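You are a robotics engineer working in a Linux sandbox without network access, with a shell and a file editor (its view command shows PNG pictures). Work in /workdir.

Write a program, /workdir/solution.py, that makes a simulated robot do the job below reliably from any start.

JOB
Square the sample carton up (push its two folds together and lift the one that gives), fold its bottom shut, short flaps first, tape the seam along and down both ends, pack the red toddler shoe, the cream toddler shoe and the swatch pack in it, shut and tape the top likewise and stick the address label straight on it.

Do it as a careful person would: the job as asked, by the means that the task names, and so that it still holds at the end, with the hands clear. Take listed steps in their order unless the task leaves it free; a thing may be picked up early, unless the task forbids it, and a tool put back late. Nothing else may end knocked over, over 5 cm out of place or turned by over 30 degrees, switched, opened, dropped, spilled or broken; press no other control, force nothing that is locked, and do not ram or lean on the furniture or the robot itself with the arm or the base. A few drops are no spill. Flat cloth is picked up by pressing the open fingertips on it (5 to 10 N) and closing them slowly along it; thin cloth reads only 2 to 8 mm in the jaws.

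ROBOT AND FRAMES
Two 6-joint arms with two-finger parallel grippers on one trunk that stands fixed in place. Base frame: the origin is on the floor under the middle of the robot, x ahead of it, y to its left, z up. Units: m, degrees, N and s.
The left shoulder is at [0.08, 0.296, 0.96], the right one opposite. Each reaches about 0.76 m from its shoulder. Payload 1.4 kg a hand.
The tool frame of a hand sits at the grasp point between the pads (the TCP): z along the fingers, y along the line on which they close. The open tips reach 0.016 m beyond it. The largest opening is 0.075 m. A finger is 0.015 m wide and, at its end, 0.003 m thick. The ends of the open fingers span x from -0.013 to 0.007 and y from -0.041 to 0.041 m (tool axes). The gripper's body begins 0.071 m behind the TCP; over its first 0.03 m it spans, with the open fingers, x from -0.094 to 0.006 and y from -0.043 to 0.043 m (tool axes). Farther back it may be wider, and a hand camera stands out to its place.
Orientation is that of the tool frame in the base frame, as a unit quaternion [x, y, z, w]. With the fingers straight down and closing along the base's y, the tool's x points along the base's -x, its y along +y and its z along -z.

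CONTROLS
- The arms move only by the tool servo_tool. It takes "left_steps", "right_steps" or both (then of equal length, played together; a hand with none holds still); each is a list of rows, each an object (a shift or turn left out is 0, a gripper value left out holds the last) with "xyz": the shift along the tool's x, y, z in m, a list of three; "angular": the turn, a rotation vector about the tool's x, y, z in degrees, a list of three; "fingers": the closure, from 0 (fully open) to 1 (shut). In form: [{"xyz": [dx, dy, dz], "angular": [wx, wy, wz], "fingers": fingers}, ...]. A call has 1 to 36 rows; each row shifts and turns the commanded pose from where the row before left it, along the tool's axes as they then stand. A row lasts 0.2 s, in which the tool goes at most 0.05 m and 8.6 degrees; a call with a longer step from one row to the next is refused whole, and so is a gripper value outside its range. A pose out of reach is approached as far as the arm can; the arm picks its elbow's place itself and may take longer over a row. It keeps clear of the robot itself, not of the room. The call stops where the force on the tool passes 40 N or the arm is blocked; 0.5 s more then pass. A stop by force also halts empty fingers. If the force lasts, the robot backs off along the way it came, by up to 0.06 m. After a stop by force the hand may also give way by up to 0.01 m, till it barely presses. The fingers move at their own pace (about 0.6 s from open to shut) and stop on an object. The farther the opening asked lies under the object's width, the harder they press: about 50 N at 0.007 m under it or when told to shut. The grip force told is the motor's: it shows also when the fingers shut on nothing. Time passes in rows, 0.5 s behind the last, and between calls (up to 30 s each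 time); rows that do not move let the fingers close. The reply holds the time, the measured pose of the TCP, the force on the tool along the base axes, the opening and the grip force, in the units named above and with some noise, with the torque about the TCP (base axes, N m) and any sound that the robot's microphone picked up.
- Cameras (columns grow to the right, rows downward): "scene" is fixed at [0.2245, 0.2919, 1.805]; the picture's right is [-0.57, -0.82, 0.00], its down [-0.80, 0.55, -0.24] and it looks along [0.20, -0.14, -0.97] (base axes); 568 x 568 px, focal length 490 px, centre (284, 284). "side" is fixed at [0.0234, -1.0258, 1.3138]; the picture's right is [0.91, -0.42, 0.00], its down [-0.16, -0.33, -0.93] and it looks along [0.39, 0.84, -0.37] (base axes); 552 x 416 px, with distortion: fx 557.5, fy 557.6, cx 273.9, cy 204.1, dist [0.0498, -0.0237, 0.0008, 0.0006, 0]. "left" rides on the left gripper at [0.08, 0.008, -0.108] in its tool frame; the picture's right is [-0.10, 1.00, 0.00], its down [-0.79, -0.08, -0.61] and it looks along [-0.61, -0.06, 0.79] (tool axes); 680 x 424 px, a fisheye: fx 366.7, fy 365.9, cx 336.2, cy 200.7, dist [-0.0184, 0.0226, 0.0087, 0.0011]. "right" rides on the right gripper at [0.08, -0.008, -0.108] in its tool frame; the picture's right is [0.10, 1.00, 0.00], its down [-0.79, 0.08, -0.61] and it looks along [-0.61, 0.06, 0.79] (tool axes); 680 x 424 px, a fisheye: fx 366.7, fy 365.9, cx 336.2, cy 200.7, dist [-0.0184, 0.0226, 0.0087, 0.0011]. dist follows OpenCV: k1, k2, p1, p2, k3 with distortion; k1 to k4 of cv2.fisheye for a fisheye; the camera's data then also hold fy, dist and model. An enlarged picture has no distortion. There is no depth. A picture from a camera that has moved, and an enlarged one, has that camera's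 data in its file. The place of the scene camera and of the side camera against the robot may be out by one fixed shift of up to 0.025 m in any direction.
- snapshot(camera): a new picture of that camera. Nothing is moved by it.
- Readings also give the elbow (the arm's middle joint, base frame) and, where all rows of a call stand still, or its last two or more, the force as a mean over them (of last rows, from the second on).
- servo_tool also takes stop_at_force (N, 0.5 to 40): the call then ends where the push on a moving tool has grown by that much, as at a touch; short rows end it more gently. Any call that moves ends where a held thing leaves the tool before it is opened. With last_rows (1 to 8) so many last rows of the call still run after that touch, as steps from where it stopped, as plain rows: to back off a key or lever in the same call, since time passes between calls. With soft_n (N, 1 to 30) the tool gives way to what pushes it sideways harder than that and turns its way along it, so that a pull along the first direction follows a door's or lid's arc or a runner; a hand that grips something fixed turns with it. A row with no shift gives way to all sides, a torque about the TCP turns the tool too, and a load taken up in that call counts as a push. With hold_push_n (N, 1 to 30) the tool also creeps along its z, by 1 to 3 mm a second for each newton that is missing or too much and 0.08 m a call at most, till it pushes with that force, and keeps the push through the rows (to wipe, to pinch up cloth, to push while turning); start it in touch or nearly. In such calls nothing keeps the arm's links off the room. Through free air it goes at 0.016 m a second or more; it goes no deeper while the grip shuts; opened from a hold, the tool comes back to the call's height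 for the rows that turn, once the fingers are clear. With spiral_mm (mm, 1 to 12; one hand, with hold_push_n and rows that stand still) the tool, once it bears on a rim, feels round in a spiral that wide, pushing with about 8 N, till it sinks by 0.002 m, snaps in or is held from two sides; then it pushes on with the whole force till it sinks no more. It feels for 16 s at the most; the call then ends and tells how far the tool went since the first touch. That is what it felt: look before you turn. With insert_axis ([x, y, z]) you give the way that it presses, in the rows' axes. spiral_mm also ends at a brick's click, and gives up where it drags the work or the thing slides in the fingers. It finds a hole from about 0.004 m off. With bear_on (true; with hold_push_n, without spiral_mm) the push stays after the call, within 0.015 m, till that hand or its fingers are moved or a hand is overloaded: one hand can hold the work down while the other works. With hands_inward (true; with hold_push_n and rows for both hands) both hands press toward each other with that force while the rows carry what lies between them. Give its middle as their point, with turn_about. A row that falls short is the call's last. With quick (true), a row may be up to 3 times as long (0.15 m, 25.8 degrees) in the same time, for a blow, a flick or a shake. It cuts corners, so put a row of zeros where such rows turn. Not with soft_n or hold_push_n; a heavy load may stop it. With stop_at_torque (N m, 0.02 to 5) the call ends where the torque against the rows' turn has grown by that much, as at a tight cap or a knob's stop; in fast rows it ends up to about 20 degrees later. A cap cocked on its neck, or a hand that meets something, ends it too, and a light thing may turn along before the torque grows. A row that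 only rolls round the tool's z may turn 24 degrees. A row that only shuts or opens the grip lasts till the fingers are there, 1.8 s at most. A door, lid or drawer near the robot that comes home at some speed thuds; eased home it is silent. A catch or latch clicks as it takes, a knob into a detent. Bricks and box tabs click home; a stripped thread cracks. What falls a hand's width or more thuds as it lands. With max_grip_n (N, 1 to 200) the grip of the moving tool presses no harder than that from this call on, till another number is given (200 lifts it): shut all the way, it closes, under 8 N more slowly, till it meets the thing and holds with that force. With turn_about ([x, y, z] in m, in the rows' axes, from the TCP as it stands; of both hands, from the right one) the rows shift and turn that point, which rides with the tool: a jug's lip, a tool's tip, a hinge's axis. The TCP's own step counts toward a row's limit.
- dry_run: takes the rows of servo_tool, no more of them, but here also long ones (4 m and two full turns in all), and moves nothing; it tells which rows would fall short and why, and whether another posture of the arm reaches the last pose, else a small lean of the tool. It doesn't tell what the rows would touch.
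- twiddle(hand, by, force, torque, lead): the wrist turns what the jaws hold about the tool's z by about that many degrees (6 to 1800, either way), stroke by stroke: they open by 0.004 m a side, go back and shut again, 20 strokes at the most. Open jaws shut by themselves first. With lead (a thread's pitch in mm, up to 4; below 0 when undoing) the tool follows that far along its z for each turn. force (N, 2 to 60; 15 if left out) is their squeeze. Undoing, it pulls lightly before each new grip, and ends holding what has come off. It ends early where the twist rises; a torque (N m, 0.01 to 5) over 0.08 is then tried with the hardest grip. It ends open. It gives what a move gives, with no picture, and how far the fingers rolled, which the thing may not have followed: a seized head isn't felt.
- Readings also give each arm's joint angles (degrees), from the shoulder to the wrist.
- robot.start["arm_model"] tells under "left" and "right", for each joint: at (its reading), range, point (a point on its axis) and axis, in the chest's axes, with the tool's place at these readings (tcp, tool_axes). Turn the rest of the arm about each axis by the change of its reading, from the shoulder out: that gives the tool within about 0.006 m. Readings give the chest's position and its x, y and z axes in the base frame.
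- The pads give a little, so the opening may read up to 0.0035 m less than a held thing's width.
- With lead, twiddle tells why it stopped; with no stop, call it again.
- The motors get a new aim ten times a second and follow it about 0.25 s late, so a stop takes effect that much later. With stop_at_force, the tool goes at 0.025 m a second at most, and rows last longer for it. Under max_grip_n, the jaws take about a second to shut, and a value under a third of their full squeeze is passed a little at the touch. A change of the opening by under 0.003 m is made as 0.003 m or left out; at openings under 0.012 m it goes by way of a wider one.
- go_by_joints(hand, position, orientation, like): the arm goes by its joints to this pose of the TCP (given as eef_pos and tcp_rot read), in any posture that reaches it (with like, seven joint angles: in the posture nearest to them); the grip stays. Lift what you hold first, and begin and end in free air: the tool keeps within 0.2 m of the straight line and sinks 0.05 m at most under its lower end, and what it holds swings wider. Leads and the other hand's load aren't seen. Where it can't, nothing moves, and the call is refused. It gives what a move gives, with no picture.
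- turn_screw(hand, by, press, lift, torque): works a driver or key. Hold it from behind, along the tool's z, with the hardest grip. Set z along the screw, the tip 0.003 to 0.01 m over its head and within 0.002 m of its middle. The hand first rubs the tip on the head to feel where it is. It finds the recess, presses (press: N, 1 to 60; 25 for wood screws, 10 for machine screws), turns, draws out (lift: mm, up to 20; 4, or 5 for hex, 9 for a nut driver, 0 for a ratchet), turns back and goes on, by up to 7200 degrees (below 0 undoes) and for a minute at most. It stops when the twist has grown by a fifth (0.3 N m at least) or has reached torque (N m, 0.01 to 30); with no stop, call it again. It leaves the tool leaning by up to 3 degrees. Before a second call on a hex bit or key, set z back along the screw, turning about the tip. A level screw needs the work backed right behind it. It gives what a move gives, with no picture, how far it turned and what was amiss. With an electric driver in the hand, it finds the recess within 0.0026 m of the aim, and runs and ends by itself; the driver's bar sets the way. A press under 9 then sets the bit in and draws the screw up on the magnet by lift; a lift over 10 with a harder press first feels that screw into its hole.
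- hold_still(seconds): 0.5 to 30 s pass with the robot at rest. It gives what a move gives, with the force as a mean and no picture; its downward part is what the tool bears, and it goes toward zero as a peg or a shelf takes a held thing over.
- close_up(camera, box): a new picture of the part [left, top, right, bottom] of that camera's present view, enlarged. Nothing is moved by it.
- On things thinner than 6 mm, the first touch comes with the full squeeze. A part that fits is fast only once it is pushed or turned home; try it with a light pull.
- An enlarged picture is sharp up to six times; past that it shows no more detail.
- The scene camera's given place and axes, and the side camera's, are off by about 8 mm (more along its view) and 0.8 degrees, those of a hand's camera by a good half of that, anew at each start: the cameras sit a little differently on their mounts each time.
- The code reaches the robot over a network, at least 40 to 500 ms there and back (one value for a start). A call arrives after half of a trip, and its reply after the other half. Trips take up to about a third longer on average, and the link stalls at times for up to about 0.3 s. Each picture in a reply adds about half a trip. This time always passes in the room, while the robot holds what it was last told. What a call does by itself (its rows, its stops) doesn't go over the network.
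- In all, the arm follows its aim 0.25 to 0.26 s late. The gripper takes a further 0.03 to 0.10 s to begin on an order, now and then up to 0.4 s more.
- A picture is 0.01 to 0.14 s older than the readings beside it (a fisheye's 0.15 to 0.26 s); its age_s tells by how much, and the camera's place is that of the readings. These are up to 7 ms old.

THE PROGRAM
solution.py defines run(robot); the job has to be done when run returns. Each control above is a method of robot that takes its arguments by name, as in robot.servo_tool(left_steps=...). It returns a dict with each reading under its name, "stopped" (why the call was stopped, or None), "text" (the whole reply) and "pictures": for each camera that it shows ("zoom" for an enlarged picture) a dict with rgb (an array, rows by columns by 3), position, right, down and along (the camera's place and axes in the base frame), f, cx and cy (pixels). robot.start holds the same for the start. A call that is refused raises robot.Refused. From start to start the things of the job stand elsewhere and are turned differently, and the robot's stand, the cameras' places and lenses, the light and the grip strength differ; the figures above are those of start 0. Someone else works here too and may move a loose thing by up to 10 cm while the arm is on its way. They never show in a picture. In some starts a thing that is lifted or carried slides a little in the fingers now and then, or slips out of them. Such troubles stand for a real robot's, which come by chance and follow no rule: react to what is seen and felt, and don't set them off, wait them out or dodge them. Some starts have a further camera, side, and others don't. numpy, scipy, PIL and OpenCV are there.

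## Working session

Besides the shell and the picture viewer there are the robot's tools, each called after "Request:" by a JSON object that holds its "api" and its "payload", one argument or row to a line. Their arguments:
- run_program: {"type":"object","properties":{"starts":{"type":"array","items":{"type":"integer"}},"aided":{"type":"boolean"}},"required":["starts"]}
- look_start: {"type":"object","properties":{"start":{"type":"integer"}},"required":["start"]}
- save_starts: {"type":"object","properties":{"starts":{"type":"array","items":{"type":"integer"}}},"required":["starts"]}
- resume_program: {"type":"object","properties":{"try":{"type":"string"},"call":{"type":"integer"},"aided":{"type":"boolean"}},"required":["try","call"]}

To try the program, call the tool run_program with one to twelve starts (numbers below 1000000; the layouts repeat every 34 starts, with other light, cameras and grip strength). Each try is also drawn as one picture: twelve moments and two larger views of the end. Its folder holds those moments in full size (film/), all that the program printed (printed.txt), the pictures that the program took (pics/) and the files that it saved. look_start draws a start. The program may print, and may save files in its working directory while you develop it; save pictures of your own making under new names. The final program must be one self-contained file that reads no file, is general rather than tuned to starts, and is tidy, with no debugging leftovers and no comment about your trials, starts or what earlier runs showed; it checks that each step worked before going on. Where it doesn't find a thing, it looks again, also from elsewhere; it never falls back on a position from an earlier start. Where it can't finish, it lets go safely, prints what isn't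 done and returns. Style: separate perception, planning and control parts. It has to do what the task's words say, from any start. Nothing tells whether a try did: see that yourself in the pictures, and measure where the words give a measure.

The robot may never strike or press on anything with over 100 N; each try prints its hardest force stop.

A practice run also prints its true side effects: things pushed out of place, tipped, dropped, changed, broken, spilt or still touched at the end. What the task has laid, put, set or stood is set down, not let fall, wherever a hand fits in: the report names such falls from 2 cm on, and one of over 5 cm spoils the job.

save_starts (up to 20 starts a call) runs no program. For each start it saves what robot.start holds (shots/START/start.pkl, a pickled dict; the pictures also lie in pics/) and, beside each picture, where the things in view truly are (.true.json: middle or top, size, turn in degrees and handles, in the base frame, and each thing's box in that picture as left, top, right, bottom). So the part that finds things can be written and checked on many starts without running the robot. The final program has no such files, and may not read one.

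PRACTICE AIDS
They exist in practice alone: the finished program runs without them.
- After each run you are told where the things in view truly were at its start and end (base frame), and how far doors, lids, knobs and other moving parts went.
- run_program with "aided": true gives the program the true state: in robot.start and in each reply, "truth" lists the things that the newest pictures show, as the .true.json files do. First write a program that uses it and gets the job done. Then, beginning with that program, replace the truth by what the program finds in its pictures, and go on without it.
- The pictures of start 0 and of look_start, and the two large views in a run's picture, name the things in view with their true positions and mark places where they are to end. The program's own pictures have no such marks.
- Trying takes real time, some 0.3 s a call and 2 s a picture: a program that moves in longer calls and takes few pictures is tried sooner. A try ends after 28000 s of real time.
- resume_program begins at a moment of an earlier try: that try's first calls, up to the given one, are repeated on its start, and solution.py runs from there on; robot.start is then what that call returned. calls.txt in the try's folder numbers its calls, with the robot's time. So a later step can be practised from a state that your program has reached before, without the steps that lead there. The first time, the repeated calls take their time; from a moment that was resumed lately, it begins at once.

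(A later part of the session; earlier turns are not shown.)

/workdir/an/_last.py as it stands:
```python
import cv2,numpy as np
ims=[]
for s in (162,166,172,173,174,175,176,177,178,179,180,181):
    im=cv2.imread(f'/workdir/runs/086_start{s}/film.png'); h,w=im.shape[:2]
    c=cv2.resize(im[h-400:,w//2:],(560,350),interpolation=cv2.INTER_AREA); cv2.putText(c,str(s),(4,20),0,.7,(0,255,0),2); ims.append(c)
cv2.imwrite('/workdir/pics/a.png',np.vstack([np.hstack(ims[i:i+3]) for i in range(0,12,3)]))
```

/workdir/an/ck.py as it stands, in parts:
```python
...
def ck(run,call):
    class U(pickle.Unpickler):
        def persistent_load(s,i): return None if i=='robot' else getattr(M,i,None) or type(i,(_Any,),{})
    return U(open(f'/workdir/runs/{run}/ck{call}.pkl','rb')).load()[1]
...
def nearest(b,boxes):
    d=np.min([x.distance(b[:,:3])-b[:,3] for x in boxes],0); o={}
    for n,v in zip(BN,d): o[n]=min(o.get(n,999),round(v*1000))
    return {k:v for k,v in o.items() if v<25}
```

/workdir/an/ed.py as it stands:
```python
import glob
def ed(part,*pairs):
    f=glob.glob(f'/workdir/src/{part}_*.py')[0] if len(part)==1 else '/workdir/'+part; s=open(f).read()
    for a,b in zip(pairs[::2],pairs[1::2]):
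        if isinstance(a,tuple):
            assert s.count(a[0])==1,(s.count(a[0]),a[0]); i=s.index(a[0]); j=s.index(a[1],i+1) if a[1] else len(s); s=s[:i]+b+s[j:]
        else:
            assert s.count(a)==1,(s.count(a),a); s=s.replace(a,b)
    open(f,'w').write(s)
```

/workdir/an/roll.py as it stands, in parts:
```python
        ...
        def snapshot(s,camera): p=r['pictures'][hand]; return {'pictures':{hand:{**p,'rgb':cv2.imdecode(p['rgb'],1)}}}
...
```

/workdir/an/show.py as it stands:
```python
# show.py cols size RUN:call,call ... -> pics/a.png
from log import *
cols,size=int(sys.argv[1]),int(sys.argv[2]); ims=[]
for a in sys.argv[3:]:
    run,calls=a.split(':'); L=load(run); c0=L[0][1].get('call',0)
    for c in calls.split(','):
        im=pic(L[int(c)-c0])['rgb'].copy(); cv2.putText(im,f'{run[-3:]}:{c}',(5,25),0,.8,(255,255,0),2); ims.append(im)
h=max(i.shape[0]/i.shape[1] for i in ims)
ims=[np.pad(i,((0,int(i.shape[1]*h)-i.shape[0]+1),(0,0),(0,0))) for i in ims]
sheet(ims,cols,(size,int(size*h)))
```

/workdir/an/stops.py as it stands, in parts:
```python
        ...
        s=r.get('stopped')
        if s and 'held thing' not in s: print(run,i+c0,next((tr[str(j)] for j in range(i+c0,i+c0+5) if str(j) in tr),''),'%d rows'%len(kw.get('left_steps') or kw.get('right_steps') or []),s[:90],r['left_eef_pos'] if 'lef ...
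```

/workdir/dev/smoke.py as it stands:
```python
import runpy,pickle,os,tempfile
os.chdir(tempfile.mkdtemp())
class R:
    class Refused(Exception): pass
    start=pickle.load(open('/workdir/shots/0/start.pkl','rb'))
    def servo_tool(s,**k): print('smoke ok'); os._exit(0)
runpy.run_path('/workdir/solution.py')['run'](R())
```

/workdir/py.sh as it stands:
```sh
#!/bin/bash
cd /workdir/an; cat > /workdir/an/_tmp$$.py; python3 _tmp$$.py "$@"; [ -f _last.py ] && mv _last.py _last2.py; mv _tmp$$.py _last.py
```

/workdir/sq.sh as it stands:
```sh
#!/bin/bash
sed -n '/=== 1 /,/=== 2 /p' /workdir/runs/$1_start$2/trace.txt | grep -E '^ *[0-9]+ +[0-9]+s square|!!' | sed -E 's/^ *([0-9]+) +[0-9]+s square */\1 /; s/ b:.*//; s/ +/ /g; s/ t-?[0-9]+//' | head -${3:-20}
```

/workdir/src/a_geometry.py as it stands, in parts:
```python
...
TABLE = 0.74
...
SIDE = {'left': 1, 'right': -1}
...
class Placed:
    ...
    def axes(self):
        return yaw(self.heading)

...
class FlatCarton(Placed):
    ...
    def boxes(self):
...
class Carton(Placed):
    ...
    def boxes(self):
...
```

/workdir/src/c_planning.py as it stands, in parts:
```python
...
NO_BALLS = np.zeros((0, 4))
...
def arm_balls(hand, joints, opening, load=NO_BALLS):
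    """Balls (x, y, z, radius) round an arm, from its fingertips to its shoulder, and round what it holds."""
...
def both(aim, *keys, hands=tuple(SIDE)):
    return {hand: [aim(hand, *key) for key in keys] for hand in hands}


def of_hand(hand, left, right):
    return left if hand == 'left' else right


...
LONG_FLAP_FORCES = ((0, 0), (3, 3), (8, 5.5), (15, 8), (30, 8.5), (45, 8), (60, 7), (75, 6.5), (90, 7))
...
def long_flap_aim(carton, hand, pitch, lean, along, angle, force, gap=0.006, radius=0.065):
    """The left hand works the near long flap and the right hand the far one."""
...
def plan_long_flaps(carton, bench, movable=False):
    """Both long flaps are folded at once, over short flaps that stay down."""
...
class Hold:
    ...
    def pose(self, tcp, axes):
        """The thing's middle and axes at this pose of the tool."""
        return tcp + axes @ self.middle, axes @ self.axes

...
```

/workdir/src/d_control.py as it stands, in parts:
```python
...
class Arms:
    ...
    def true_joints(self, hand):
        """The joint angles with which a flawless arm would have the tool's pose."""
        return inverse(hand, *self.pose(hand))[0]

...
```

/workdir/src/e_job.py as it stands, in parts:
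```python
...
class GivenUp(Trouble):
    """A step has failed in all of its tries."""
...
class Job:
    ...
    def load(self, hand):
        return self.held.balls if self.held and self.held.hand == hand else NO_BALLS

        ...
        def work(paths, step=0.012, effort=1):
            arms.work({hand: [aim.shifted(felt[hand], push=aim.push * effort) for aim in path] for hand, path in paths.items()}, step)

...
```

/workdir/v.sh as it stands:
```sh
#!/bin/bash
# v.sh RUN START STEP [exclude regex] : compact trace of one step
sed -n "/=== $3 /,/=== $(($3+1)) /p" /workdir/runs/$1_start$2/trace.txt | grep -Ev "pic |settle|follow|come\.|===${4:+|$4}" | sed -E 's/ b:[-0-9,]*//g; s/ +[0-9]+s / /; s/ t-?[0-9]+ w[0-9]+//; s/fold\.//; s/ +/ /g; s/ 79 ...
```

```bash
cd /workdir && ls an | tr '\n' ' '; echo; grep -l "=== 16" runs/0[78]*/trace.txt | tr '\n' ' '; echo; W=170 ./v.sh 082 150 15 | tail -22; cat an/ck.py; sed -n 1,60p dev/h.py
```

```text
_last.py _last2.py am.py c1.py c2.py c3.py c4.py c5.py c6.py c7.py cal.py cal2.py cal3.py cal4.py cf.py ck.py cs.py drift.py drops.sh ed.py ends.pkl ends.py ends2.py fake.py fake2.py far.py fetch.py fl.py ge.py gr.py gt.py gt2.py guns.pkl l2.py lab.py lab2.py lab3.pkl lab3.py lay.py layouts.json legs.py lint.py log.py looks.py mkgun.py mklay.py mkshoe.py ov.py p1.py p2.py p3.py p4.py p5.py p6.py pl.py pp.py q1.py q2.py q3.py q4.py q5.py q6.py roll.py s1.py s2.py s3.py s4.py s5.py s6.py see.py shoe.npy show.py slips.py sq.py stops.py strips.npy strips.py th.py things.pkl tp.pkl tp.py up.py views.pkl why.py 
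runs/072_start124/trace.txt runs/072_start125/trace.txt runs/072_start126/trace.txt runs/072_start127/trace.txt runs/072_start128/trace.txt runs/072_start129/trace.txt runs/072_start130/trace.txt runs/072_start133/trace.txt runs/075_start136/trace.txt runs/075_start137/trace.txt runs/075_start138/trace.txt runs/075_start139/trace.txt runs/075_start140/trace.txt runs/075_start142/trace.txt runs/075_start143/trace.txt runs/075_start144/trace.txt runs/075_start145/trace.txt runs/075_start146/trace.txt runs/082_start147/trace.txt runs/082_start150/trace.txt runs/082_start151/trace.txt runs/082_start154/trace.txt runs/082_start155/trace.txt 
 SEE label [400 -408] 173.8 err [10 -2] 0.8 
 PLAN strain 0.48
534 grasp.GRASP r[-3 3 -2] c[449 -114] h60 t:90,90,90,90 
537 grip right 0.000 -> 0.0004 ('address label', True, 'in tool', '[5 17 41]', 'at', '[392 -405 825]', -95.0, 4)
539 lift.stick_label.LIFT r[1 0 1] H[3 -14 45] y-94 t40 
543 lay_label_straight.LAY r[1 -1 -1] H[11 14 51] y-25 t15 
 SEE label over [11 -56] z17 t15 dh 4.3 true dh 4.0 [408 -108] -114.0 err [8 -7] 1.0 
545 lay_label_straight r[0 1 1] H[12 -10 54] y-25 t41 
546 lay_label_straight.LAY r[1 0 -1] H[10 13 50] y-28 t15 
 SEE label over [-2 -48] z17 t15 dh 1.8 true dh 1.0 [420 -101] -116.5 err [7 -7] 1.5 
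548 stick_label.TOUCH r[0 -1 -5]f1 H[11 19 47] y-28 t5 
552 stick_label.PIN l[2 0 -1]f6 c[449 -113] h60 t:89,89,90,90 H[10 20 47] y-27 t4 
553 grip right 0.011 -> 0.0112 ('address label', True, 'in tool', '[11 20 46]', 'at', '[414 -93 852]', -27.0, 0)
554 stick_label.GO r[-1 -1 2] c[449 -114] h60 
555 stick_label.UNPIN l[3 -1 8] c[449 -113] h60 
from pl import *
import pickle
class _Any:
    def __init__(s,*a,**k): pass
def ck(run,call):
    class U(pickle.Unpickler):
        def persistent_load(s,i): return None if i=='robot' else getattr(M,i,None) or type(i,(_Any,),{})
    return U(open(f'/workdir/runs/{run}/ck{call}.pkl','rb')).load()[1]
BN=['tip']*2+['fing']*8+['palm']*6+['wr1','wr2','stalk','cam']+['motor','fend','f8','f6','f4','bulge','elb','u1','u2','u3','u4']
def nearest(b,boxes):
    d=np.min([x.distance(b[:,:3])-b[:,3] for x in boxes],0); o={}
    for n,v in zip(BN,d): o[n]=min(o.get(n,999),round(v*1000))
    return {k:v for k,v in o.items() if v<25}

# ---------------- dev harness ----------------
import sys as _sys, pickle as _pk, time as _time, traceback as _tb, os as _os
np.set_printoptions(precision=3, suppress=True, linewidth=200)
_logf = None
_print = print
def _p(*a):
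    _print(*a, file=_logf, flush=True)
def _print2(*a):
    _p('!!', *a); _print(*a)
class _Rec:
    def __init__(s, robot, calls):
        s._r = robot; s.Refused = robot.Refused; s._f = open('log.pkl', 'wb'); s.calls = calls; s.start = robot.start; s.T = {}; s.fresh = set(); s.npic = 0; s.time = 0
        s._note(robot.start); _pk.dump(('start', {'call': calls}, s._code(robot.start)), s._f)
    def _note(s, r):
        s.time = r.get('time', s.time); s.fresh = set()
        for t in r.get('truth') or []:
            n = t['name']
            if n == 'toddler shoe': n = 'red shoe' if t['size'][2] < 0.0445 else 'cream shoe'
            n = n.replace('sample carton ', ''); s.T[n] = t; s.fresh.add(n)
    @staticmethod
    def _code(r): return {**r, 'pictures': {k: {**p, 'rgb': cv2.imencode('.png', np.asarray(p['rgb'], np.uint8))[1]} for k, p in r.get('pictures', {}).items()}}
    def __getattr__(s, name):
        def call(**kw):
            r = getattr(s._r, name)(**kw); s.calls += 1; s._note(r); _pk.dump((name, kw, s._code(r)), s._f); s._f.flush()
            if r.get('pictures'): _p('   pic', s.calls, name, kw['camera'])
            return r
        return call
def _true_carton(T, fresh):
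    th = [abs(o - T[k]['now']) for k, o in (('right wall', 0), ('left wall', 0), ('back wall', 180)) if k in fresh]
    def fit(t):
        c, s = cos_sin(t); u = np.array([c, 0, s]); n = np.array([-s, 0, c]); A = []; B = []
        mid = {'front': np.zeros(3), 'left': np.array([-.12, 0, .0018]) + .085 * u + .0018 * n, 'right': np.array([.12, 0, .0018]) + .085 * u - .0018 * n, 'back': .17 * u + [0, 0, .0036]}
        for k, m in mid.items():
            if k + ' wall' in fresh: A.append(m); B.append(T[k + ' wall']['centre'])
            for e, sg in (('bottom', -1), ('top', 1)):
                if f'{k} {e} flap' in fresh: A.append(m + LEFTWARD * sg * (.0505 if k in ('front', 'back') else .0468)); B.append(T[f'{k} {e} flap']['pivot'])
        if len(A) < 3 or np.linalg.svd(np.array(A) - np.mean(A, 0))[1][1] < .02: return None
        A = np.array(A); B = np.array(B); R, e = Rotation.align_vectors(B - B.mean(0), A - A.mean(0)); R = R.as_matrix()
        return e, B.mean(0) + R @ (.085 * u + [0, 0, .0018] - A.mean(0)), R, t
    return fit(th[0] if th else 90)
def _mm(v): return '[' + ' '.join('%d' % round(x * 1000) for x in v) + ']'
def _state(r):
    c = _true_carton(r.T, r.fresh); g = lambda k: '%d' % r.T[k]['now'] if k in r.fresh else '-'
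    return ('c%s h%d t%d w%d ' % (_mm(c[1]), heading_of(c[2][:, 0]), math.degrees(math.asin(np.clip(c[2][2, 1], -1, 1))), c[3]) if c else '') + ' '.join(e[0] + ':' + ','.join(g(f'{k} {e} flap') for k in ('left', 'right', 'front', 'back')) for e in ('bottom', 'top'))
_TRUE = {'gun': ('red tape gun', Gun, 0, 360), 'label': ('address label', Label, -90, 360), 'red shoe': ('red shoe', Shoe, 0, 180), 'cream shoe': ('cream shoe', Shoe, 0, 180), 'swatch pack': ('swatch pack', Swatch, 0, 180)}
def _held(r, job):
    k = job.held and _TRUE[job.held.name][0]
    if k not in r.fresh: return ''
    tcp, R = job.arms.pose(job.held.hand); t = r.T[k]
    return 'H%s' % _mm((t['centre'] - tcp) @ R) + (' y%d t%d' % (t['yaw'], t['tilt']) if job.held.name != 'gun' else '')
def _hook(r, job):
    G = globals(); move = Arms.move
    def move2(self, paths, *a, **k):
        f = _sys._getframe(1); tag = []
        while f and len(tag) < 3:
            if isinstance(f.f_locals.get('self'), Job) or f.f_code.co_name == 'settle': tag.append(f.f_code.co_name)
            ph = f.f_locals.get('phases') or getattr(f.f_locals.get('stroke'), 'phases', None)
            if isinstance(ph, dict):
                tag += [n.upper() for n, p in ph.items() if p is paths or n == f.f_locals.get('name')]; break
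```

```bash
cd /workdir && W=190 ./v.sh 085 164 4; sed -n 512,528p src/c_planning.py
```

```text
 PLAN strain 0.42
 86 push_flaps.WORK l[-5 2 -16]f7 r[-20 8 6]f7 c[448 -48 876] h-93 t:-,0,0,5 
 88 EASE l[-1 -1 0] r[4 6 0] c[443 -49 876] h-93 t:-,0,2,1 
 89 GO l[-2 -1 -4] r[6 1 -4] t:0,-,2,1 
 SEE carton 0.3s NONE 
 SEE carton 0.2s [448 -51] -92.3 shear 1 
!! Trying again: a long flap stands up again.
 94 draw_back.let_go l[-1 1 0] r[1 1 0] t:-,-,-,- 
 SEE carton 0.2s [448 -51] -92.5 shear 1 
 SEE carton 0.1s [448 -51] -92.8 shear 2 
 PLAN strain 0.00
101 push_flaps.PRESS l[12 -4 9]f18 c[449 -49 876] h-93 t:0,-,-1,4 
105 push_flaps.FOLD r[0 3 2]f7 l[12 -3 10]f18 c[448 -49 876] h-93 t:0,-,-1,3 
107 EASE l[-1 -1 1] r[-1 0 -9] t:0,-,0,1 
108 GO l[-3 0 -2] r[0 1 -8] 
 SEE carton 0.5s NONE 
 SEE carton 0.1s [453 -51] -93.1 shear 2 
!! done 311.7
                  'work': both(aim, *[(angle, min(angle / 15, 3 + angle / 100)) for angle in np.linspace(0, bend, 9)]),
                  'ease': both(aim, (0.85 * bend, 3), (0.7 * bend, 1), (0.55 * bend, 0)),
                  'go': both(aim, (0.55 * bend, 0, 0.04, -0.015), (25, 0, 0.05, 0.025))}
        return Stroke(phases, replace(carton, upper=(170, 0, 0)).boxes(), result=replace(carton, upper=(rest, 0, 0)))

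    return tune(build, carton, bench, movable, left_pitch=(0, 2, 30), right_pitch=(0, 2, 30), lean=(22, 26, 36),
                across=(-0.02, 0, 0.025), radius=(0.054, 0.06, 0.063))


def long_flap_aim(carton, hand, pitch, lean, along, angle, force, gap=0.006, radius=0.065):
    """The left hand works the near long flap and the right hand the far one."""
    point, folding = carton.on_flap(-SIDE[hand] * carton.across, angle, radius, gap)
    axes = hand_axes(carton, hand, pitch - angle / 12, lean, 90)
    rest = carton.upper[of_hand(hand, 1, 2)]
    force = np.clip(0.17 * (angle - rest), 0, force) if rest else force
    return Aim(point - SIDE[hand] * carton.along * along, axes, push=folding * force)
```

```bash
cd /workdir && for d in runs/072* runs/075* runs/082* runs/085*; do r=${d#runs/}; s=${r#*start}; r=${r%_*}; echo -n "$r $s: "; sed -n "/=== 4 /,/=== 5 /p" $d/trace.txt | grep -E "WORK| .*GO|again" | head -3 | sed -E 's/ +[0-9]+s / /; s/ +/ /g; s/ t:[-0-9,]*//; s/(push_flaps\.)?fold\.//; s/ w[0-9]+//; s/ 87[56]\]/]/; s/GO l\[[^]]*\] r\[[^]]*\] c\[[^]]*\] h[-0-9]* t[-0-9]*/GO/; s/Trying again: //' | tr '\n' ' ' | cut -c1-170; sed -n "/=== 3 /,/=== 4 /p" $d/trace.txt | grep -E "GO" | tail -1 | grep -oE "c\[[0-9]+ [-0-9]+"; done; sed -n 488,500p src/c_planning.py; grep -n "LONG_FLAP_FORCES =\|LONG_FLAP_POSTURES =" -A2 src/c_planning.py; ls runs/085_start164/film; sed -n 82,90p runs/085_start164/calls.txt
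```

```text
072 123: 072 124:  94 WORK l[2 -2 2]f7 r[7 3 1]f7 c[403 -105] h-94 t-89 b:92,101,90,90   97 GO b:91,101,53,53  
c[400 -104
072 125:  96 WORK l[0 -1 -1]f7 r[-2 0 -3]f7 c[387 -113] h-95 t-89 b:95,103,90,90   99 GO b:94,103,53,53  
c[388 -113
072 126:  88 WORK l[3 -2 2]f7 r[-6 5 -1]f7 c[443 -90] h-109 t-89 b:95,95,90,90   91 GO b:95,95,53,53  
c[441 -89
072 127: 129 WORK l[3 -3 2]f7 r[-8 0 -2]f7 c[376 -127] h-98 t-89 b:96,98,90,90  132 GO b:96,98,53,53  
c[380 -127
072 128:  96 WORK l[2 -1 0]f7 r[5 1 -2]f7 c[391 -108] h-93 t-89 b:94,97,90,90   99 GO b:94,97,53,53  
c[388 -109
072 129: 122 WORK l[-1 -2 -3]f7 r[3 0 0]f7 c[415 -78] h-85 t-89 b:95,99,90,90  125 GO b:95,99,53,53  
c[402 -82
072 130:  91 WORK l[8 2 0]f7 r[9 2 2]f7 c[418 -66] h-112 t-89 b:98,98,90,90   94 GO b:95,98,53,53  
c[414 -63
072 131: 072 132:  82 WORK l[6 -1 1]f7 r[8 3 2]f7 c[407 -123] h-113 t-89 b:100,96,90,90   85 GO b:100,96,53,53  
c[400 -120
072 133:  95 WORK l[-9 -1 -11]f7 r[-5 6 3]f7 c[424 -94] h-91 t-89 b:93,98,76,33   98 GO b:93,98,44,28  !! a long flap stands up again. 
c[400 -96
072 134:  92 WORK l[1 0 -1]f7 r[3 -1 0]f7 c[405 -94] h-88 t-89 b:95,98,90,90   95 GO b:95,98,53,53  
c[400 -96
075 135:  96 WORK l[0 0 1]f7 r[-3 2 0]f7 c[404 -105] h-92 t-89 b:91,101,90,90   99 GO b:90,101,53,53  
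c[406 -103
075 136:  87 WORK l[5 1 1]f7 r[-4 4 1]f7 c[438 -86] h-110 t-89 b:99,97,90,90   90 GO b:99,97,53,53  
c[435 -85
075 137:  95 WORK l[2 -2 1]f7 r[-4 0 -2]f7 c[374 -119] h-94 t-89 b:91,100,90,90   98 GO b:90,100,53,53  
c[373 -121
075 138: 113 WORK l[4 2 1]f7 r[-4 1 1]f7 c[400 -100] h-93 t-89 b:94,99,90,90  116 GO b:94,99,53,53  
c[400 -101
075 139: 102 WORK l[1 0 0]f7 r[-5 1 -1]f7 c[382 -144] h-109 t-89 b:99,93,90,90  105 GO b:99,92,53,53  
c[383 -144
075 140:  99 handle.WORK l[0 4 -7]f7 r[1 -5 -8]f7 c[493 -49 880] h-112 t-88 b:96,98,-1,0  101 handle.GO b:96,98,-1,0  106 WORK l[4 1 0]f7 r[3 -3 0]f7 c[489 -52] h-121 t-89 b:96,97
c[493 -20
075 141:  94 WORK l[2 -1 0]f7 r[-2 0 0]f7 c[416 -96] h-91 t-89 b:91,99,90,90   97 GO b:90,99,53,53  
c[408 -96
075 142: 115 WORK l[1 -1 -1]f7 r[7 1 0]f7 c[392 -108] h-94 t-89 b:100,95,90,90  118 GO b:100,95,53,53  
c[393 -108
075 143: 103 WORK l[6 -1 3]f7 r[9 0 0]f7 c[436 -104] h-113 t-89 b:100,99,90,90  106 GO b:100,98,53,53  
c[429 -100
075 144:  80 WORK l[2 -2 -1]f7 r[7 3 1]f7 c[392 -100] h-113 t-89 b:99,97,90,90   83 GO b:98,96,53,53  
c[387 -97
075 145:  96 WORK l[2 -4 1]f7 r[5 1 1]f7 c[398 -119] h-96 t-89 b:94,99,90,90   99 GO b:93,99,53,53  
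c[395 -118
075 146: 125 WORK l[4 -2 2]f7 r[4 3 1]f7 c[388 -115] h-97 t-89 b:95,100,90,90  128 GO b:95,100,53,53  
c[381 -115
082 147:  97 WORK l[3 -1 2]f7 r[-10 1 -1]f7 c[400 -100] h-92 t-89 b:90,100,90,90  100 GO b:90,100,53,53  
c[400 -99
082 150:  91 WORK l[-3 4 -10]f7 r[-8 14 2]f7 c[407 -117] h-116 t-89 b:93,103,78,35   94 GO b:93,103,46,32  !! a long flap stands up again. 
c[381 -106
082 151: 106 WORK l[3 0 -2]f7 r[1 4 0]f7 c[408 -93] h-91 t-89 b:97,98,90,90  109 GO b:97,98,53,53  
c[394 -94
082 154:  95 WORK l[1 -3 2]f7 r[-5 1 -1]f7 c[393 -111] h-93 t-89 b:94,98,90,90   98 GO b:93,98,53,53  
c[391 -111
082 155:  99 WORK l[4 0 0]f7 r[1 2 2]f7 c[419 -105] h-106 t-89 b:101,96,90,90  102 GO b:101,95,53,53  
c[418 -105
085 160:  87 WORK l[0 -2 1]f7 r[8 2 0]f7 c[414 -64] h-87 t-89 b:96,99,90,90   90 GO b:96,99,53,53  
c[414 -70
085 162:  96 WORK l[1 -2 1]f7 r[9 2 -1]f7 c[388 -108] h-94 t-89 b:93,98,90,90   99 GO b:93,98,53,53  
c[384 -110
085 164:  86 WORK l[-5 2 -16]f7 r[-20 8 6]f7 c[448 -48] h-93 t-89 b:97,99,73,33   89 GO b:97,99,42,31  !! a long flap stands up again. 
c[415 -49

        phases = {'come': both(aim, (0, 0, 0.022, 0.06), (0, 0, 0.018)),
                  'work': both(aim, *[(angle, min(angle / 8, 4)) for angle in range(0, 91, 15)]),
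                  'ease': both(aim, (75, 1), (55, 0)),
                  'go': both(aim, (50, 0, BOARD, 0.065))}
        return Stroke(phases, replace(carton, upper=(170, 0, 0)).boxes(), 0, 0.004, result=replace(carton, upper=(48, 0, 0), shear=0.0))

    return tune(build, carton, bench, left_pitch=(0, 8, 30), right_pitch=(0, 8, 30), across=(-0.035, -0.015, 0.01))


def plan_short_flaps(carton, bench, bend, backing=None, movable=False):
    """Each hand folds the short flap at its end by `bend` degrees, unless it is `backing` its wall against the other hand.
    Two fingertips at each end keep the tube square meanwhile."""
476:LONG_FLAP_FORCES = ((0, 0), (3, 3), (8, 5.5), (15, 8), (30, 8.5), (45, 8), (60, 7), (75, 6.5), (90, 7))
477:LONG_FLAP_POSTURES = {'left_pitch': (10, 30, 40), 'right_pitch': (0, 12, 30), 'left_lean': (30, 42, 50), 'right_lean': (25, 42, 50)}
478-
479-
00_0s.png
01_20s.png
02_32s.png
03_50s.png
04_71s.png
05_96s.png
06_124s.png
07_150s.png
08_183s.png
09_222s.png
10_257s.png
11_312s.png
82 221.7 s servo_tool
83 223.4 s servo_tool
84 224.6 s servo_tool
85 225.8 s servo_tool
86 229.8 s servo_tool
87 244.4 s hold_still
88 246.8 s servo_tool
89 248.3 s servo_tool
90 248.4 s close_up
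```

```bash
cd /workdir && for f in $(grep -l "=== 16" runs/0[78]*/trace.txt); do echo -n "${f:5:3} ${f:14:3}: "; sed -n "/=== 15 /,/=== 16 /p" $f | awk '/LAY/{lay=$0} /true dh/{dh=$0} /TOUCH/{t=$0} /\.PIN/{p=$0} /grip right 0.011/{g=$0} END{print lay "|" dh "|" t "|" p "|" g}' | sed -E "s/ +[0-9]+s / /g; s/ +/ /g; s/ [bt]:[-0-9,]*//g; s/[0-9]+ (lay_label_straight|stick_label)\.(stick_label\.)?//g; s/SEE label over \[[^]]*\] z[0-9]* t[0-9]*//; s/\[[-0-9 ]*\] [-.0-9]* err [^|]*//; s/ c\[[^]]*\]//g; s/ t-?[0-9]+ w[0-9]+//g; s/[0-9]+ grip.*\]', //; s/ H\[[^]]*\]//g" | cut -c1-200; done
```

```text
072 124: LAY r[-1 -1 -1] h67 y-22 t14 |  dh 1.0 true dh 0.5 |TOUCH r[-1 -2 -14]f1 h67 y-23 t12 |PIN l[0 -4 -2]f6 h67 y-24 t12 |-27.0, 0)
072 125: LAY r[0 -1 -3] h67 y-24 t14 |  dh -0.0 true dh -1.7 |TOUCH r[2 -2 -6]f1 h67 y-23 t5 |PIN l[0 -1 -4]f6 h67 y-23 t5 |-25.0, 0)
072 126: LAY r[0 2 2] h63 y-27 t7 |  dh -0.3 true dh -0.7 |TOUCH r[-1 -1 -11]f1 h63 y-27 t8 |PIN l[2 -2 0]f6 h63 y-26 t7 |-27.0, 0)
072 127: LAY r[-1 0 -1] h54 y-33 t10 |  dh 0.8 true dh 1.3 |TOUCH r[-2 -3 -11]f1 h54 y-33 t9 |PIN l[2 -3 1]f6 h54 y-34 t9 |-37.0, 0)
072 128: LAY r[0 -2 -2] h65 y-23 t12 |  dh -0.2 true dh 1.3 |TOUCH r[3 -4 -9]f1 h65 y-24 t2 |PIN l[2 -1 -1]f6 h65 y-23 t1 |-23.0, 0)
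072 129: LAY r[0 -1 0] h62 y-26 t15 |  dh 0.1 true dh 1.6 |TOUCH r[2 -1 -6]f1 h62 y-26 t11 |PIN l[0 0 -5]f6 h62 y-27 t11 |-31.0, 0)
072 130: LAY r[-3 -8 -22] h73 y-21 t120 |  dh None true dh -3.9 NONE |TOUCH r[-2 -4 -9]f1 h73 y-21 t175 |PIN l[1 2 -9]f6 h73 y-21 t180 |-21.0, 177)
072 133: LAY r[0 0 0] h64 y-28 t13 |  dh 0.9 true dh -2.1 |TOUCH r[1 -1 -6]f1 h64 y-28 t0 |PIN l[2 -2 0]f6 h64 y-28 t0 |-28.0, 0)
075 136: LAY r[0 -1 -2] h75 y-13 t17 |  dh 1.2 true dh 2.0 |TOUCH r[-1 0 -6]f1 h75 y-14 t7 |PIN l[2 -3 -1]f6 h75 y-14 t7 |-15.0, 0)
075 137: LAY r[2 -2 0] h55 y-28 t12 |  dh 3.0 true dh 6.1 |TOUCH r[1 -3 -8]f1 h55 y-28 t6 |PIN l[1 -2 0]f6 h55 y-28 t5 |-28.0, 0)
075 138: LAY r[0 -1 -2] h64 y-22 t16 |  dh 1.1 true dh 3.5 |TOUCH r[-2 -1 -6]f1 h64 y-22 t7 |PIN l[0 1 -1]f6 h64 y-22 t7 |-23.0, 0)
075 139: LAY r[-1 0 1] h57 y-33 t8 |  dh 1.7 true dh -0.5 |TOUCH r[1 -2 -9]f1 h57 y-33 t2 |PIN l[4 -1 -2]f6 h57 y-33 t2 |-33.0, 0)
075 140: LAY r[-1 -1 -4] h78 y-12 t14 |  dh -0.4 true dh -0.2 |TOUCH r[-1 -1 -9]f1 h78 y-12 t0 |PIN l[0 -1 -1]f6 h78 y-12 t0 |-12.0, 0)
075 142: LAY r[-1 -1 -1] h56 y-33 t11 |  dh 1.4 true dh 1.0 |TOUCH r[1 -2 -8]f1 h56 y-33 t2 |PIN l[-1 0 -3]f6 h56 y-33 t2 |-33.0, 0)
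075 143: LAY r[-1 -1 -3] h68 y-22 t8 |  dh -0.8 true dh -0.4 |TOUCH r[2 -2 -10]f1 h67 y-22 t1 |PIN l[4 -3 2]f6 h67 y-22 t1 |-22.0, 0)
075 144: LAY r[3 1 5] h59 y-32 t5 |  dh 2.1 true dh -1.1 |TOUCH r[2 -2 -7]f1 h59 y-32 t1 |PIN l[1 0 -2]f6 h59 y-32 t0 |-32.0, 0)
075 145: LAY r[-4 -2 -6] h92 y2 t22 |  dh 1.2 true dh -0.8 |TOUCH r[2 1 0]f1 h92 y2 t0 |PIN l[2 -1 3]f6 h92 y2 t0 |2.0, 0)
075 146: LAY r[0 2 1] h63 y-24 t10 |  dh 2.8 true dh 2.1 |TOUCH r[1 -1 -10]f1 h63 y-27 t5 |PIN l[2 -3 -1]f6 h63 y-27 t5 |-26.0, 0)
082 147: LAY r[0 0 0] h65 y-29 t11 |  dh -1.5 true dh -4.8 |TOUCH r[-1 -2 -8]f1 h65 y-29 t0 |PIN l[2 -2 -2]f6 h65 y-29 t0 |-29.0, 0)
082 150: LAY r[1 0 -1] h60 y-28 t15 |  dh 1.8 true dh 1.0 |TOUCH r[0 -1 -5]f1 h60 y-28 t5 |PIN l[2 0 -1]f6 h60 y-27 t4 |-27.0, 0)
082 151: LAY r[0 1 1] h73 y-15 t9 |  dh -0.5 true dh 1.7 |TOUCH r[1 -1 -8]f1 h73 y-15 t1 |PIN l[3 -2 -2]f6 h72 y-16 t0 |-16.0, 0)
082 154: LAY r[1 0 -1] h65 y-26 t15 |  dh 1.0 true dh -1.1 |TOUCH r[2 -1 -6]f1 h65 y-26 t3 |PIN l[1 -2 0]f6 h64 y-27 t3 |-28.0, 0)
082 155: LAY r[1 -1 2] h61 y-33 t11 |  dh -3.6 true dh -5.0 |TOUCH r[-6 -4 -11]f1 h62 y-31 t8 |PIN l[1 1 -3]f6 h62 y-31 t7 |-31.0, 0)
```

```bash
cd /workdir && (cd an && nohup python3 fake2.py > /tmp/fake_c21a.txt 2>&1 &) ; sleep 8; ./py.sh <<'E'
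from ed import ed
ed('c','''    """Both long flaps are folded at once, over short flaps that stay down."""
    def build(carton, left_pitch, right_pitch, left_lean, right_lean, along):
        def aim(hand, *key):
            return long_flap_aim(carton, hand, *of_hand(hand, (left_pitch, left_lean), (right_pitch, right_lean)), along, *key)

        phases = {'come': both(aim, (0, 0, 0.03, 0.1), (0, 0, 0.029, 0.062)),
                  'work': both(aim, *LONG_FLAP_FORCES),
                  'ease': both(aim, (75, 2), (50, 0), (30, 0)),
''','''    """Both long flaps are folded at once, over short flaps that stay down. The far one tends to give first, so it gets less leverage."""
    def build(carton, left_pitch, right_pitch, left_lean, right_lean, along):
        def aim(hand, *key):
            return long_flap_aim(carton, hand, *of_hand(hand, (left_pitch, left_lean), (right_pitch, right_lean)), along, *key)

        def fold(hand, angle, force):
            leverage = of_hand(hand, 1, 0.9)
            return aim(hand, angle, force / leverage, 0.006, 0.065 * leverage)

        phases = {'come': both(aim, (0, 0, 0.03, 0.1), (0, 0, 0.029, 0.062)),
                  'work': both(fold, *LONG_FLAP_FORCES),
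                  'ease': both(fold, (75, 2), (50, 0), (30, 0)),
''')
E
for r in 085_start164 082_start150 072_start133 072_start127 075_start135 075_start139; do echo $r $(grep "=== 4" runs/$r/trace.txt); done; cat mk.sh; RES="085_start164 81" STOP=5 HELP=0 SHOTS=0 RETRY=1 ./mk.sh
```

```text
085_start164 === 4 fold the long bottom flaps (call 81, real 207s)
082_start150 === 4 fold the long bottom flaps (call 86, real 217s)
072_start133 === 4 fold the long bottom flaps (call 90, real 236s)
072_start127 === 4 fold the long bottom flaps (call 124, real 283s)
075_start135 === 4 fold the long bottom flaps (call 91, real 254s)
075_start139 === 4 fold the long bottom flaps (call 97, real 253s)
#!/bin/bash
cd /workdir; (cat src/[a-e]_*.py; echo "RES='$RES'.split(); STOP=${STOP:-99}; HELP=${HELP:-1}; SHOTS=${SHOTS:-1}; RETRY=${RETRY:-0}"; cat dev/h.py $EXTRA) > solution.py && python3 -m py_compile solution.py
[ -n "$RES" ] || python3 -u dev/smoke.py
```

Request:
{"api": "resume_program", "payload": {
  "try": "085_start164",
  "call": 81,
  "aided": true
}}

```text
start 164: the program ran to its end; ended at 315 s after 32 calls; force stops 0; side effects: none; picture: runs/087_start164/film.png
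truly, at the start (base frame, m): toddler shoe middle [0.365, 0.424, 0.762], turned -171.0 degrees; sample carton inside top [0.454, 0.072, 0.828], turned -84.0 degrees; toddler shoe middle [0.415, 0.541, 0.763], turned -136.0 degrees; swatch pack middle [0.571, 0.497, 0.752], turned -94.0 degrees; address label middle [0.352, -0.316, 0.815], turned -72.0 degrees; label feeder middle [0.377, -0.308, 0.777], turned -72.0 degrees; sample carton right bottom flap middle [0.432, -0.137, 0.745], turned to -0.0 degrees (shut 90.0, open 0.0); sample carton back bottom flap middle [0.424, -0.103, 0.752], turned to 0.0 degrees (shut 90.0, open 0.0); cream jar middle [0.353, -0.706, 0.763], turned -86.0 degrees; sample carton back wall middle [0.518, -0.092, 0.752], turned to 178.0 degrees (shut 90.0, open 0.0); buffing brush middle [0.432, -0.736, 0.761], turned -82.0 degrees; red tape gun middle [0.439, 0.264, 0.769], turned 16.0 degrees
truly, at the end (base frame, m): sample carton middle [0.364, -0.051, 0.876], turned -86.0 degrees; toddler shoe middle [0.365, 0.424, 0.762], turned -171.0 degrees; sample carton inside top [0.451, -0.045, 0.921], turned -86.0 degrees; toddler shoe middle [0.415, 0.541, 0.763], turned -136.0 degrees; swatch pack middle [0.571, 0.497, 0.752], turned -94.0 degrees; address label middle [0.352, -0.316, 0.815], turned -72.0 degrees; label feeder middle [0.377, -0.308, 0.777], turned -72.0 degrees; cream jar middle [0.353, -0.706, 0.763], turned -86.0 degrees; red tape gun middle [0.439, 0.269, 0.769], turned 17.0 degrees; cream jar middle [0.359, -0.786, 0.763], turned -86.0 degrees; buffing brush middle [0.432, -0.736, 0.761], turned -82.0 degrees; sample carton right wall middle [0.459, -0.167, 0.876], turned to 89.9 degrees (shut 90.0, open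 0.0)
truly, parts that move: sample carton right bottom flap turns from 90 (shut) to 0 (open) degrees: -0 at the start, -0 to 162.8 on the way, 99.5 at the end; sample carton back bottom flap turns from 90 (shut) to 0 (open) degrees: 0 at the start, -5.7 to 90.7 on the way, 53.6 at the end; sample carton back wall turns from 90 (shut) to 0 (open) degrees: 178 at the start, 45 to 178 on the way, 90.1 at the end; sample carton left bottom flap turns from 90 (shut) to 0 (open) degrees: 0 at the start, 0 to 159.8 on the way, 97.7 at the end; sample carton front bottom flap turns from 90 (shut) to 0 (open) degrees: 0 at the start, 0 to 90.9 on the way, 53.8 at the end; sample carton left wall turns from 90 (shut) to 0 (open) degrees: 2 at the start, 2 to 135 on the way, 89.9 at the end; sample carton left top flap turns from 90 (shut) to 0 (open) degrees: 0 at the start, 0 to 0 on the way, 0 at the end; sample carton front top flap turns from 90 (shut) to 0 (open) degrees: 0 at the start, -5.1 to 3.2 on the way, -1.6 at the end
Trying again: a long flap stands up again.
done 314.7
```

```bash
cd /workdir && grep -v "pic " runs/087_start164/trace.txt | cut -c1-170 | head -12; cat > dev/x_rows.py <<'E'
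_pf=Job.push_flaps
def push_flaps(self,name,paths):
    if name!='work' or len(paths['left'])!=9: return _pf(self,name,paths)
    for i in range(9):
        self.arms.work({h:[p[i]] for h,p in paths.items()})
        if 2<=i<=6: self.eyes.robot.snapshot(camera='right'); self.eyes.robot.snapshot(camera='left')
    raise GivenUp('x')
Job.push_flaps=push_flaps
E
RES="085_start164 81" STOP=5 HELP=0 SHOTS=0 RETRY=1 EXTRA=dev/x_rows.py ./mk.sh; ./py.sh <<'E'
from ck import *
for r,c in (('085_start164',81),('082_start150',86),('072_start133',90),('072_start127',124),('075_start135',91),('075_start139',97),('082_start151',101),('072_start129',117)):
    try: j=ck(r,c)
    except Exception as e: print(r,e); continue
    k=j.carton; s=plan_long_flaps(k,j.bench)
    print(r,*[(s.phases['work'][h][0].axes[:,2]@k.axes).round(2) for h in SIDE],round(s.strain,2))
E
```

```text
=== 4 fold the long bottom flaps (call 81, real 0s)
   PLAN strain 0.43
 82  221s follow.travel.come       l[0 0 1] r[1 0 -5] c[415 -48 876] h-78 t-89 w89 b:97,99,0,0 t:0,-,0,0  
 83  223s come.push_flaps.fold     l[0 0 2] r[-1 -2 -1] c[415 -49 876] h-78 t-89 w89 b:97,99,0,1 t:0,-,0,0  
 84  227s push_flaps.fold.WORK     l[-2 6 -10]f7 r[-11 3 9]f7 c[443 -44 876] h-87 t-89 w92 b:97,99,82,41 t:-,0,-5,10  
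 86  244s fold.EASE                l[0 0 2] r[2 4 2] c[437 -44 876] h-86 t-89 w91 b:97,99,48,32 t:-,0,0,2  
 87  245s fold.GO                  l[-1 0 -2] r[1 0 -2] c[437 -44 876] h-86 t-89 w91 b:97,99,48,31 t:-,0,0,2  
   SEE carton 0.3s NONE   
 89  253s follow.travel.stand_aside l[-1 1 1] r[2 0 -2] b:-,-,-,- t:-,-,-,-  
   SEE carton 0.1s [444 -48] -85.6  shear -0 
!! Trying again: a long flap stands up again.
 92  255s draw_back.let_go         l[-1 2 1] r[1 -1 0] b:-,-,-,- t:-,-,-,-  
085_start164 [ 0.7   0.4  -0.59] [-0.75  0.21 -0.63] 0.43
082_start150 [ 0.68  0.4  -0.61] [-0.69  0.12 -0.71] 0.21
072_start133 [ 0.68  0.4  -0.61] [-0.69  0.12 -0.71] 0.21
072_start127 [ 0.68  0.4  -0.61] [-0.69  0.12 -0.71] 0.21
075_start135 [ 0.68  0.4  -0.61] [-0.69  0.12 -0.71] 0.21
075_start139 [ 0.68  0.42 -0.6 ] [-0.64  0.14 -0.75] 0.08
082_start151 [ 0.68  0.4  -0.61] [-0.69  0.12 -0.71] 0.21
072_start129 [ 0.69  0.4  -0.6 ] [-0.76  0.18 -0.63] 0.36
```

Request:
{"api": "resume_program", "payload": {
  "try": "085_start164",
  "call": 81,
  "aided": true
}}

```text
start 164: the program ran to its end; ended at 239 s after 24 calls; force stops 0; side effects: parcel front bottom is still touched; parcel back bottom is still touched; picture: runs/088_start164/film.png
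truly, at the start (base frame, m): toddler shoe middle [0.365, 0.424, 0.762], turned -171.0 degrees; sample carton inside top [0.454, 0.072, 0.828], turned -84.0 degrees; toddler shoe middle [0.415, 0.541, 0.763], turned -136.0 degrees; swatch pack middle [0.571, 0.497, 0.752], turned -94.0 degrees; address label middle [0.352, -0.316, 0.815], turned -72.0 degrees; label feeder middle [0.377, -0.308, 0.777], turned -72.0 degrees; sample carton right bottom flap middle [0.432, -0.137, 0.745], turned to -0.0 degrees (shut 90.0, open 0.0); sample carton back bottom flap middle [0.424, -0.103, 0.752], turned to 0.0 degrees (shut 90.0, open 0.0); cream jar middle [0.353, -0.706, 0.763], turned -86.0 degrees; sample carton back wall middle [0.518, -0.092, 0.752], turned to 178.0 degrees (shut 90.0, open 0.0); buffing brush middle [0.432, -0.736, 0.761], turned -82.0 degrees; red tape gun middle [0.439, 0.264, 0.769], turned 16.0 degrees
truly, at the end (base frame, m): sample carton middle [0.362, -0.048, 0.876], turned -91.0 degrees; toddler shoe middle [0.365, 0.424, 0.762], turned -171.0 degrees; sample carton inside top [0.449, -0.049, 0.921], turned -91.0 degrees; toddler shoe middle [0.415, 0.541, 0.763], turned -136.0 degrees; swatch pack middle [0.571, 0.497, 0.752], turned -94.0 degrees; address label middle [0.352, -0.316, 0.815], turned -72.0 degrees; sample carton front bottom flap middle [0.404, -0.048, 0.936], turned to 78.2 degrees (shut 90.0, open 0.0); sample carton back bottom flap middle [0.508, -0.045, 0.959], turned to 40.7 degrees (shut 90.0, open 0.0); sample carton right bottom flap middle [0.446, -0.126, 0.916], turned to 99.5 degrees (shut 90.0, open 0.0); sample carton left bottom flap middle [0.452, 0.032, 0.917], turned to 97.6 degrees (shut 90.0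, open 0.0); sample carton back wall middle [0.536, -0.046, 0.876], turned to 88.4 degrees (shut 90.0, open 0.0); sample carton right wall middle [0.447, -0.169, 0.876], turned to 91.6 degrees (shut 90.0, open 0.0); sample carton left wall middle [0.451, 0.075, 0.876], turned to 91.6 degrees (shut 90.0, open 0.0); sample carton back top flap middle [0.529, -0.046, 0.782], turned to 8.6 degrees (shut 90.0, open 0.0); sample carton front top flap middle [0.359, -0.048, 0.783], turned to -3.3 degrees (shut 90.0, open 0.0); sample carton right top flap middle [0.446, -0.169, 0.786], turned to -0.0 degrees (shut 90.0, open 0.0)
truly, parts that move: sample carton right bottom flap turns from 90 (shut) to 0 (open) degrees: -0 at the start, -0 to 99.6 on the way, 99.5 at the end; sample carton back bottom flap turns from 90 (shut) to 0 (open) degrees: 0 at the start, 0 to 54 on the way, 40.7 at the end; sample carton back wall turns from 90 (shut) to 0 (open) degrees: 178 at the start, 87.9 to 178 on the way, 88.4 at the end; sample carton left bottom flap turns from 90 (shut) to 0 (open) degrees: 97.7 at the start, 97.6 to 97.7 on the way, 97.6 at the end; sample carton left wall turns from 90 (shut) to 0 (open) degrees: 89.4 at the start, 89 to 92.1 on the way, 91.6 at the end; sample carton right wall turns from 90 (shut) to 0 (open) degrees: 89.4 at the start, 89 to 92.1 on the way, 91.6 at the end; sample carton front bottom flap turns from 90 (shut) to 0 (open) degrees: 0.2 at the start, 0.2 to 78.2 on the way, 78.2 at the end; sample carton left top flap turns from 90 (shut) to 0 (open) degrees: 0 at the start, 0 to 0 on the way, 0 at the end
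FAILED 4 fold the long bottom flaps GivenUp('x')
```

```bash
cd /workdir && cat runs/088_start164/trace.txt | cut -c1-150 | head -28
```

```text
=== 4 fold the long bottom flaps (call 81, real 0s)
   PLAN strain 0.43
 82  221s follow.travel.come       l[0 0 1] r[-3 -1 -6] c[415 -48 876] h-78 t-89 w89 b:97,99,0,0 t:0,-,0,0  
 83  223s come.push_flaps.push_flaps l[1 1 1] r[0 -1 -3] c[415 -48 876] h-78 t-89 w89 b:97,99,0,1 t:0,-,0,0  
 84  224s settle.come.push_flaps   r[1 -1 -3] c[415 -48 876] h-78 t-89 w89 b:97,99,0,1 t:0,-,0,0  
 85  225s settle.come.push_flaps   r[0 -1 -3] c[415 -48 876] h-78 t-89 w89 b:97,99,0,1 t:0,-,0,0  
 86  227s push_flaps.fold          l[6 5 0] r[-10 -2 -5] c[409 -50 876] h-78 t-89 w89 b:97,99,2,6 t:0,-,1,0  
 87  228s push_flaps.fold          l[5 3 1]f3 r[-5 -1 -2]f3 c[409 -50 876] h-78 t-89 w89 b:97,99,6,11 t:0,-,1,0  
 88  229s push_flaps.fold          l[-2 -3 3]f5 r[7 1 5]f6 c[419 -46 876] h-84 t-89 w92 b:97,99,9,25 t:-,0,0,0  
   pic 89 snapshot right
   pic 90 snapshot left
 91  231s push_flaps.fold          l[-2 -6 3]f8 r[8 2 10]f8 c[421 -45 876] h-84 t-89 w91 b:97,99,14,32 t:-,0,0,0  
   pic 92 snapshot right
   pic 93 snapshot left
 94  232s push_flaps.fold          l[0 -3 4]f8 r[11 2 17]f9 c[421 -46 876] h-84 t-89 w91 b:97,99,32,53 t:-,0,0,0  
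   pic 95 snapshot right
   pic 96 snapshot left
 97  234s push_flaps.fold          l[-6 -7 -2]f8 r[28 7 24]f8 c[439 -42 876] h-88 t-89 w90 b:97,99,36,35 t:-,0,-1,1  
   pic 98 snapshot right
   pic 99 snapshot left
100  236s push_flaps.fold          l[1 -3 -5]f7 r[6 9 24]f7 c[436 -45 876] h-90 t-89 w91 b:97,99,49,35 t:-,0,4,0  
   pic 101 snapshot right
   pic 102 snapshot left
103  237s push_flaps.fold          l[0 1 -12]f6 r[-6 9 18]f7 c[441 -46 876] h-91 t-89 w91 b:97,99,58,36 t:-,0,1,3  
104  239s push_flaps.fold          l[-9 5 -13]f7 r[-16 8 9]f7 c[449 -47 876] h-90 t-89 w91 b:97,99,78,40 t:-,0,-3,8  
TROUBLE x
!! FAILED 4 fold the long bottom flaps GivenUp('x')
   pic 105 snapshot scene
```

```bash
cd /workdir && python3 an/show.py 4 440 088_start164:90,96,99,102,89,95,98,101; ./py.sh <<'E'
import cv2,glob,numpy as np
F=sorted(glob.glob('/workdir/runs/088_start164/film/*.png')); print([f.split('/')[-1] for f in F])
E
```

```text
['00_214s.png', '01_214s.png', '02_226s.png', '03_226s.png', '04_226s.png', '05_238s.png', '06_238s.png', '07_239s.png', '08_239s.png', '09_239s.png', '10_239s.png', '11_239s.png']
```

View /workdir/pics/a.png

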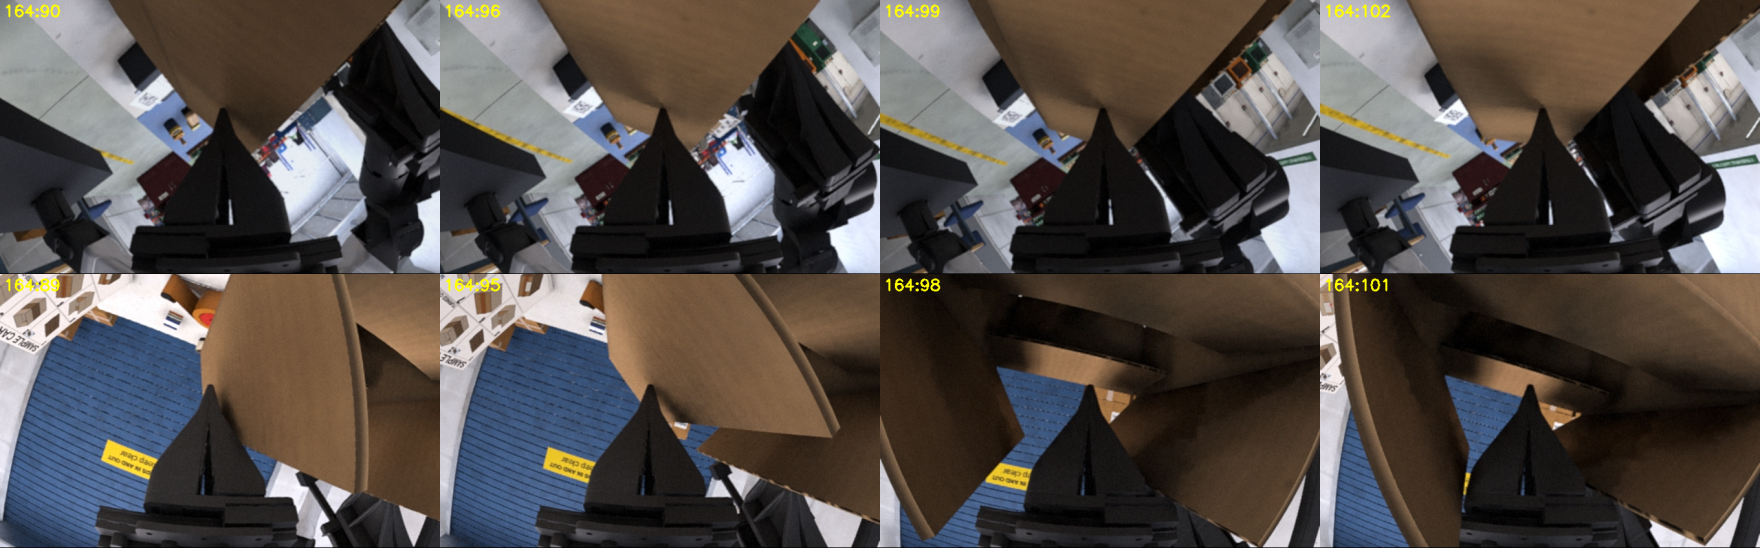

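```bash
cd /workdir && grep -n "def arm_balls" -B22 -A22 src/a_geometry.py | cut -c1-170; ./py.sh <<'E'
from ck import *
import cv2
j=ck('085_start164',81); f=open('/workdir/runs/088_start164/log.pkl','rb'); L=[]
try:
    while 1: L.append(pickle.load(f))
except EOFError: pass
print([k for k in vars(j.arms)])
ims=[]
for call,c,h,near,far in ((83,(.415,-.048),-78,0,1),(86,(.409,-.050),-78,2,6),(88,(.419,-.046),-84,9,25),(94,(.421,-.046),-84,32,53),(97,(.439,-.042),-88,36,35)):
    r=L[call-81][2]
    for k,v in vars(j.arms).items():
        if isinstance(v,dict) and 'left_eef_pos' in v: setattr(j.arms,k,r)
    k=replace(j.carton,centre=np.array([*c,TABLE]),heading=h,upper=(97,near,far),shear=0)
    b=arm_balls('right',j.arms.true_joints('right'),0,NO_BALLS); tcp,R=j.arms.pose('right')
    loc=lambda p:(((p-k.centre)@k.axes-[0,.085,k.rim-TABLE])*1000).round()
    print(call,'tip',loc(tcp+R[:,2]*.016),'cam',loc(tcp+R@[.08,-.008,-.108]),nearest(b,k.boxes()))
print(j.carton)
E
```

```text
['robot', 'reading', 'heard', 'error', 'command', 'doubt', 'sense', 'aim']
83 tip [ 3. 31. 65.] cam [149.  34.  86.] {'tip': 22, 'fing': 13}
86 tip [ 4. 25. 63.] cam [150.  25.  87.] {'tip': 21, 'fing': 11}
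88 tip [ -3. -11.  53.] cam [141.   6.  78.] {'tip': 6, 'fing': 8}
94 tip [ -1. -39.  37.] cam [144. -21.  62.] {'tip': 4, 'fing': 14}
97 tip [  7. -87.  22.] cam [149. -57.  47.] {'fing': 16, 'palm': 12, 'stalk': 20}
Carton(centre=array([ 0.4183, -0.0513,  0.74  ]), heading=np.float64(-77.76588458385348), upper=(91.2, 0, 0), lower=(0, 0, 0), lying=False, shear=np.float64(-0.5838236906353143))
```

```bash
cd /workdir && sed -i 's/leverage = of_hand(hand, 1, 0.9)/leverage = of_hand(hand, 1.08, 1.1)/' src/c_planning.py && sed -i '/snapshot/d' dev/x_rows.py && RES="085_start164 81" STOP=5 HELP=0 SHOTS=0 RETRY=1 EXTRA=dev/x_rows.py ./mk.sh
```

```text
(no output)
```

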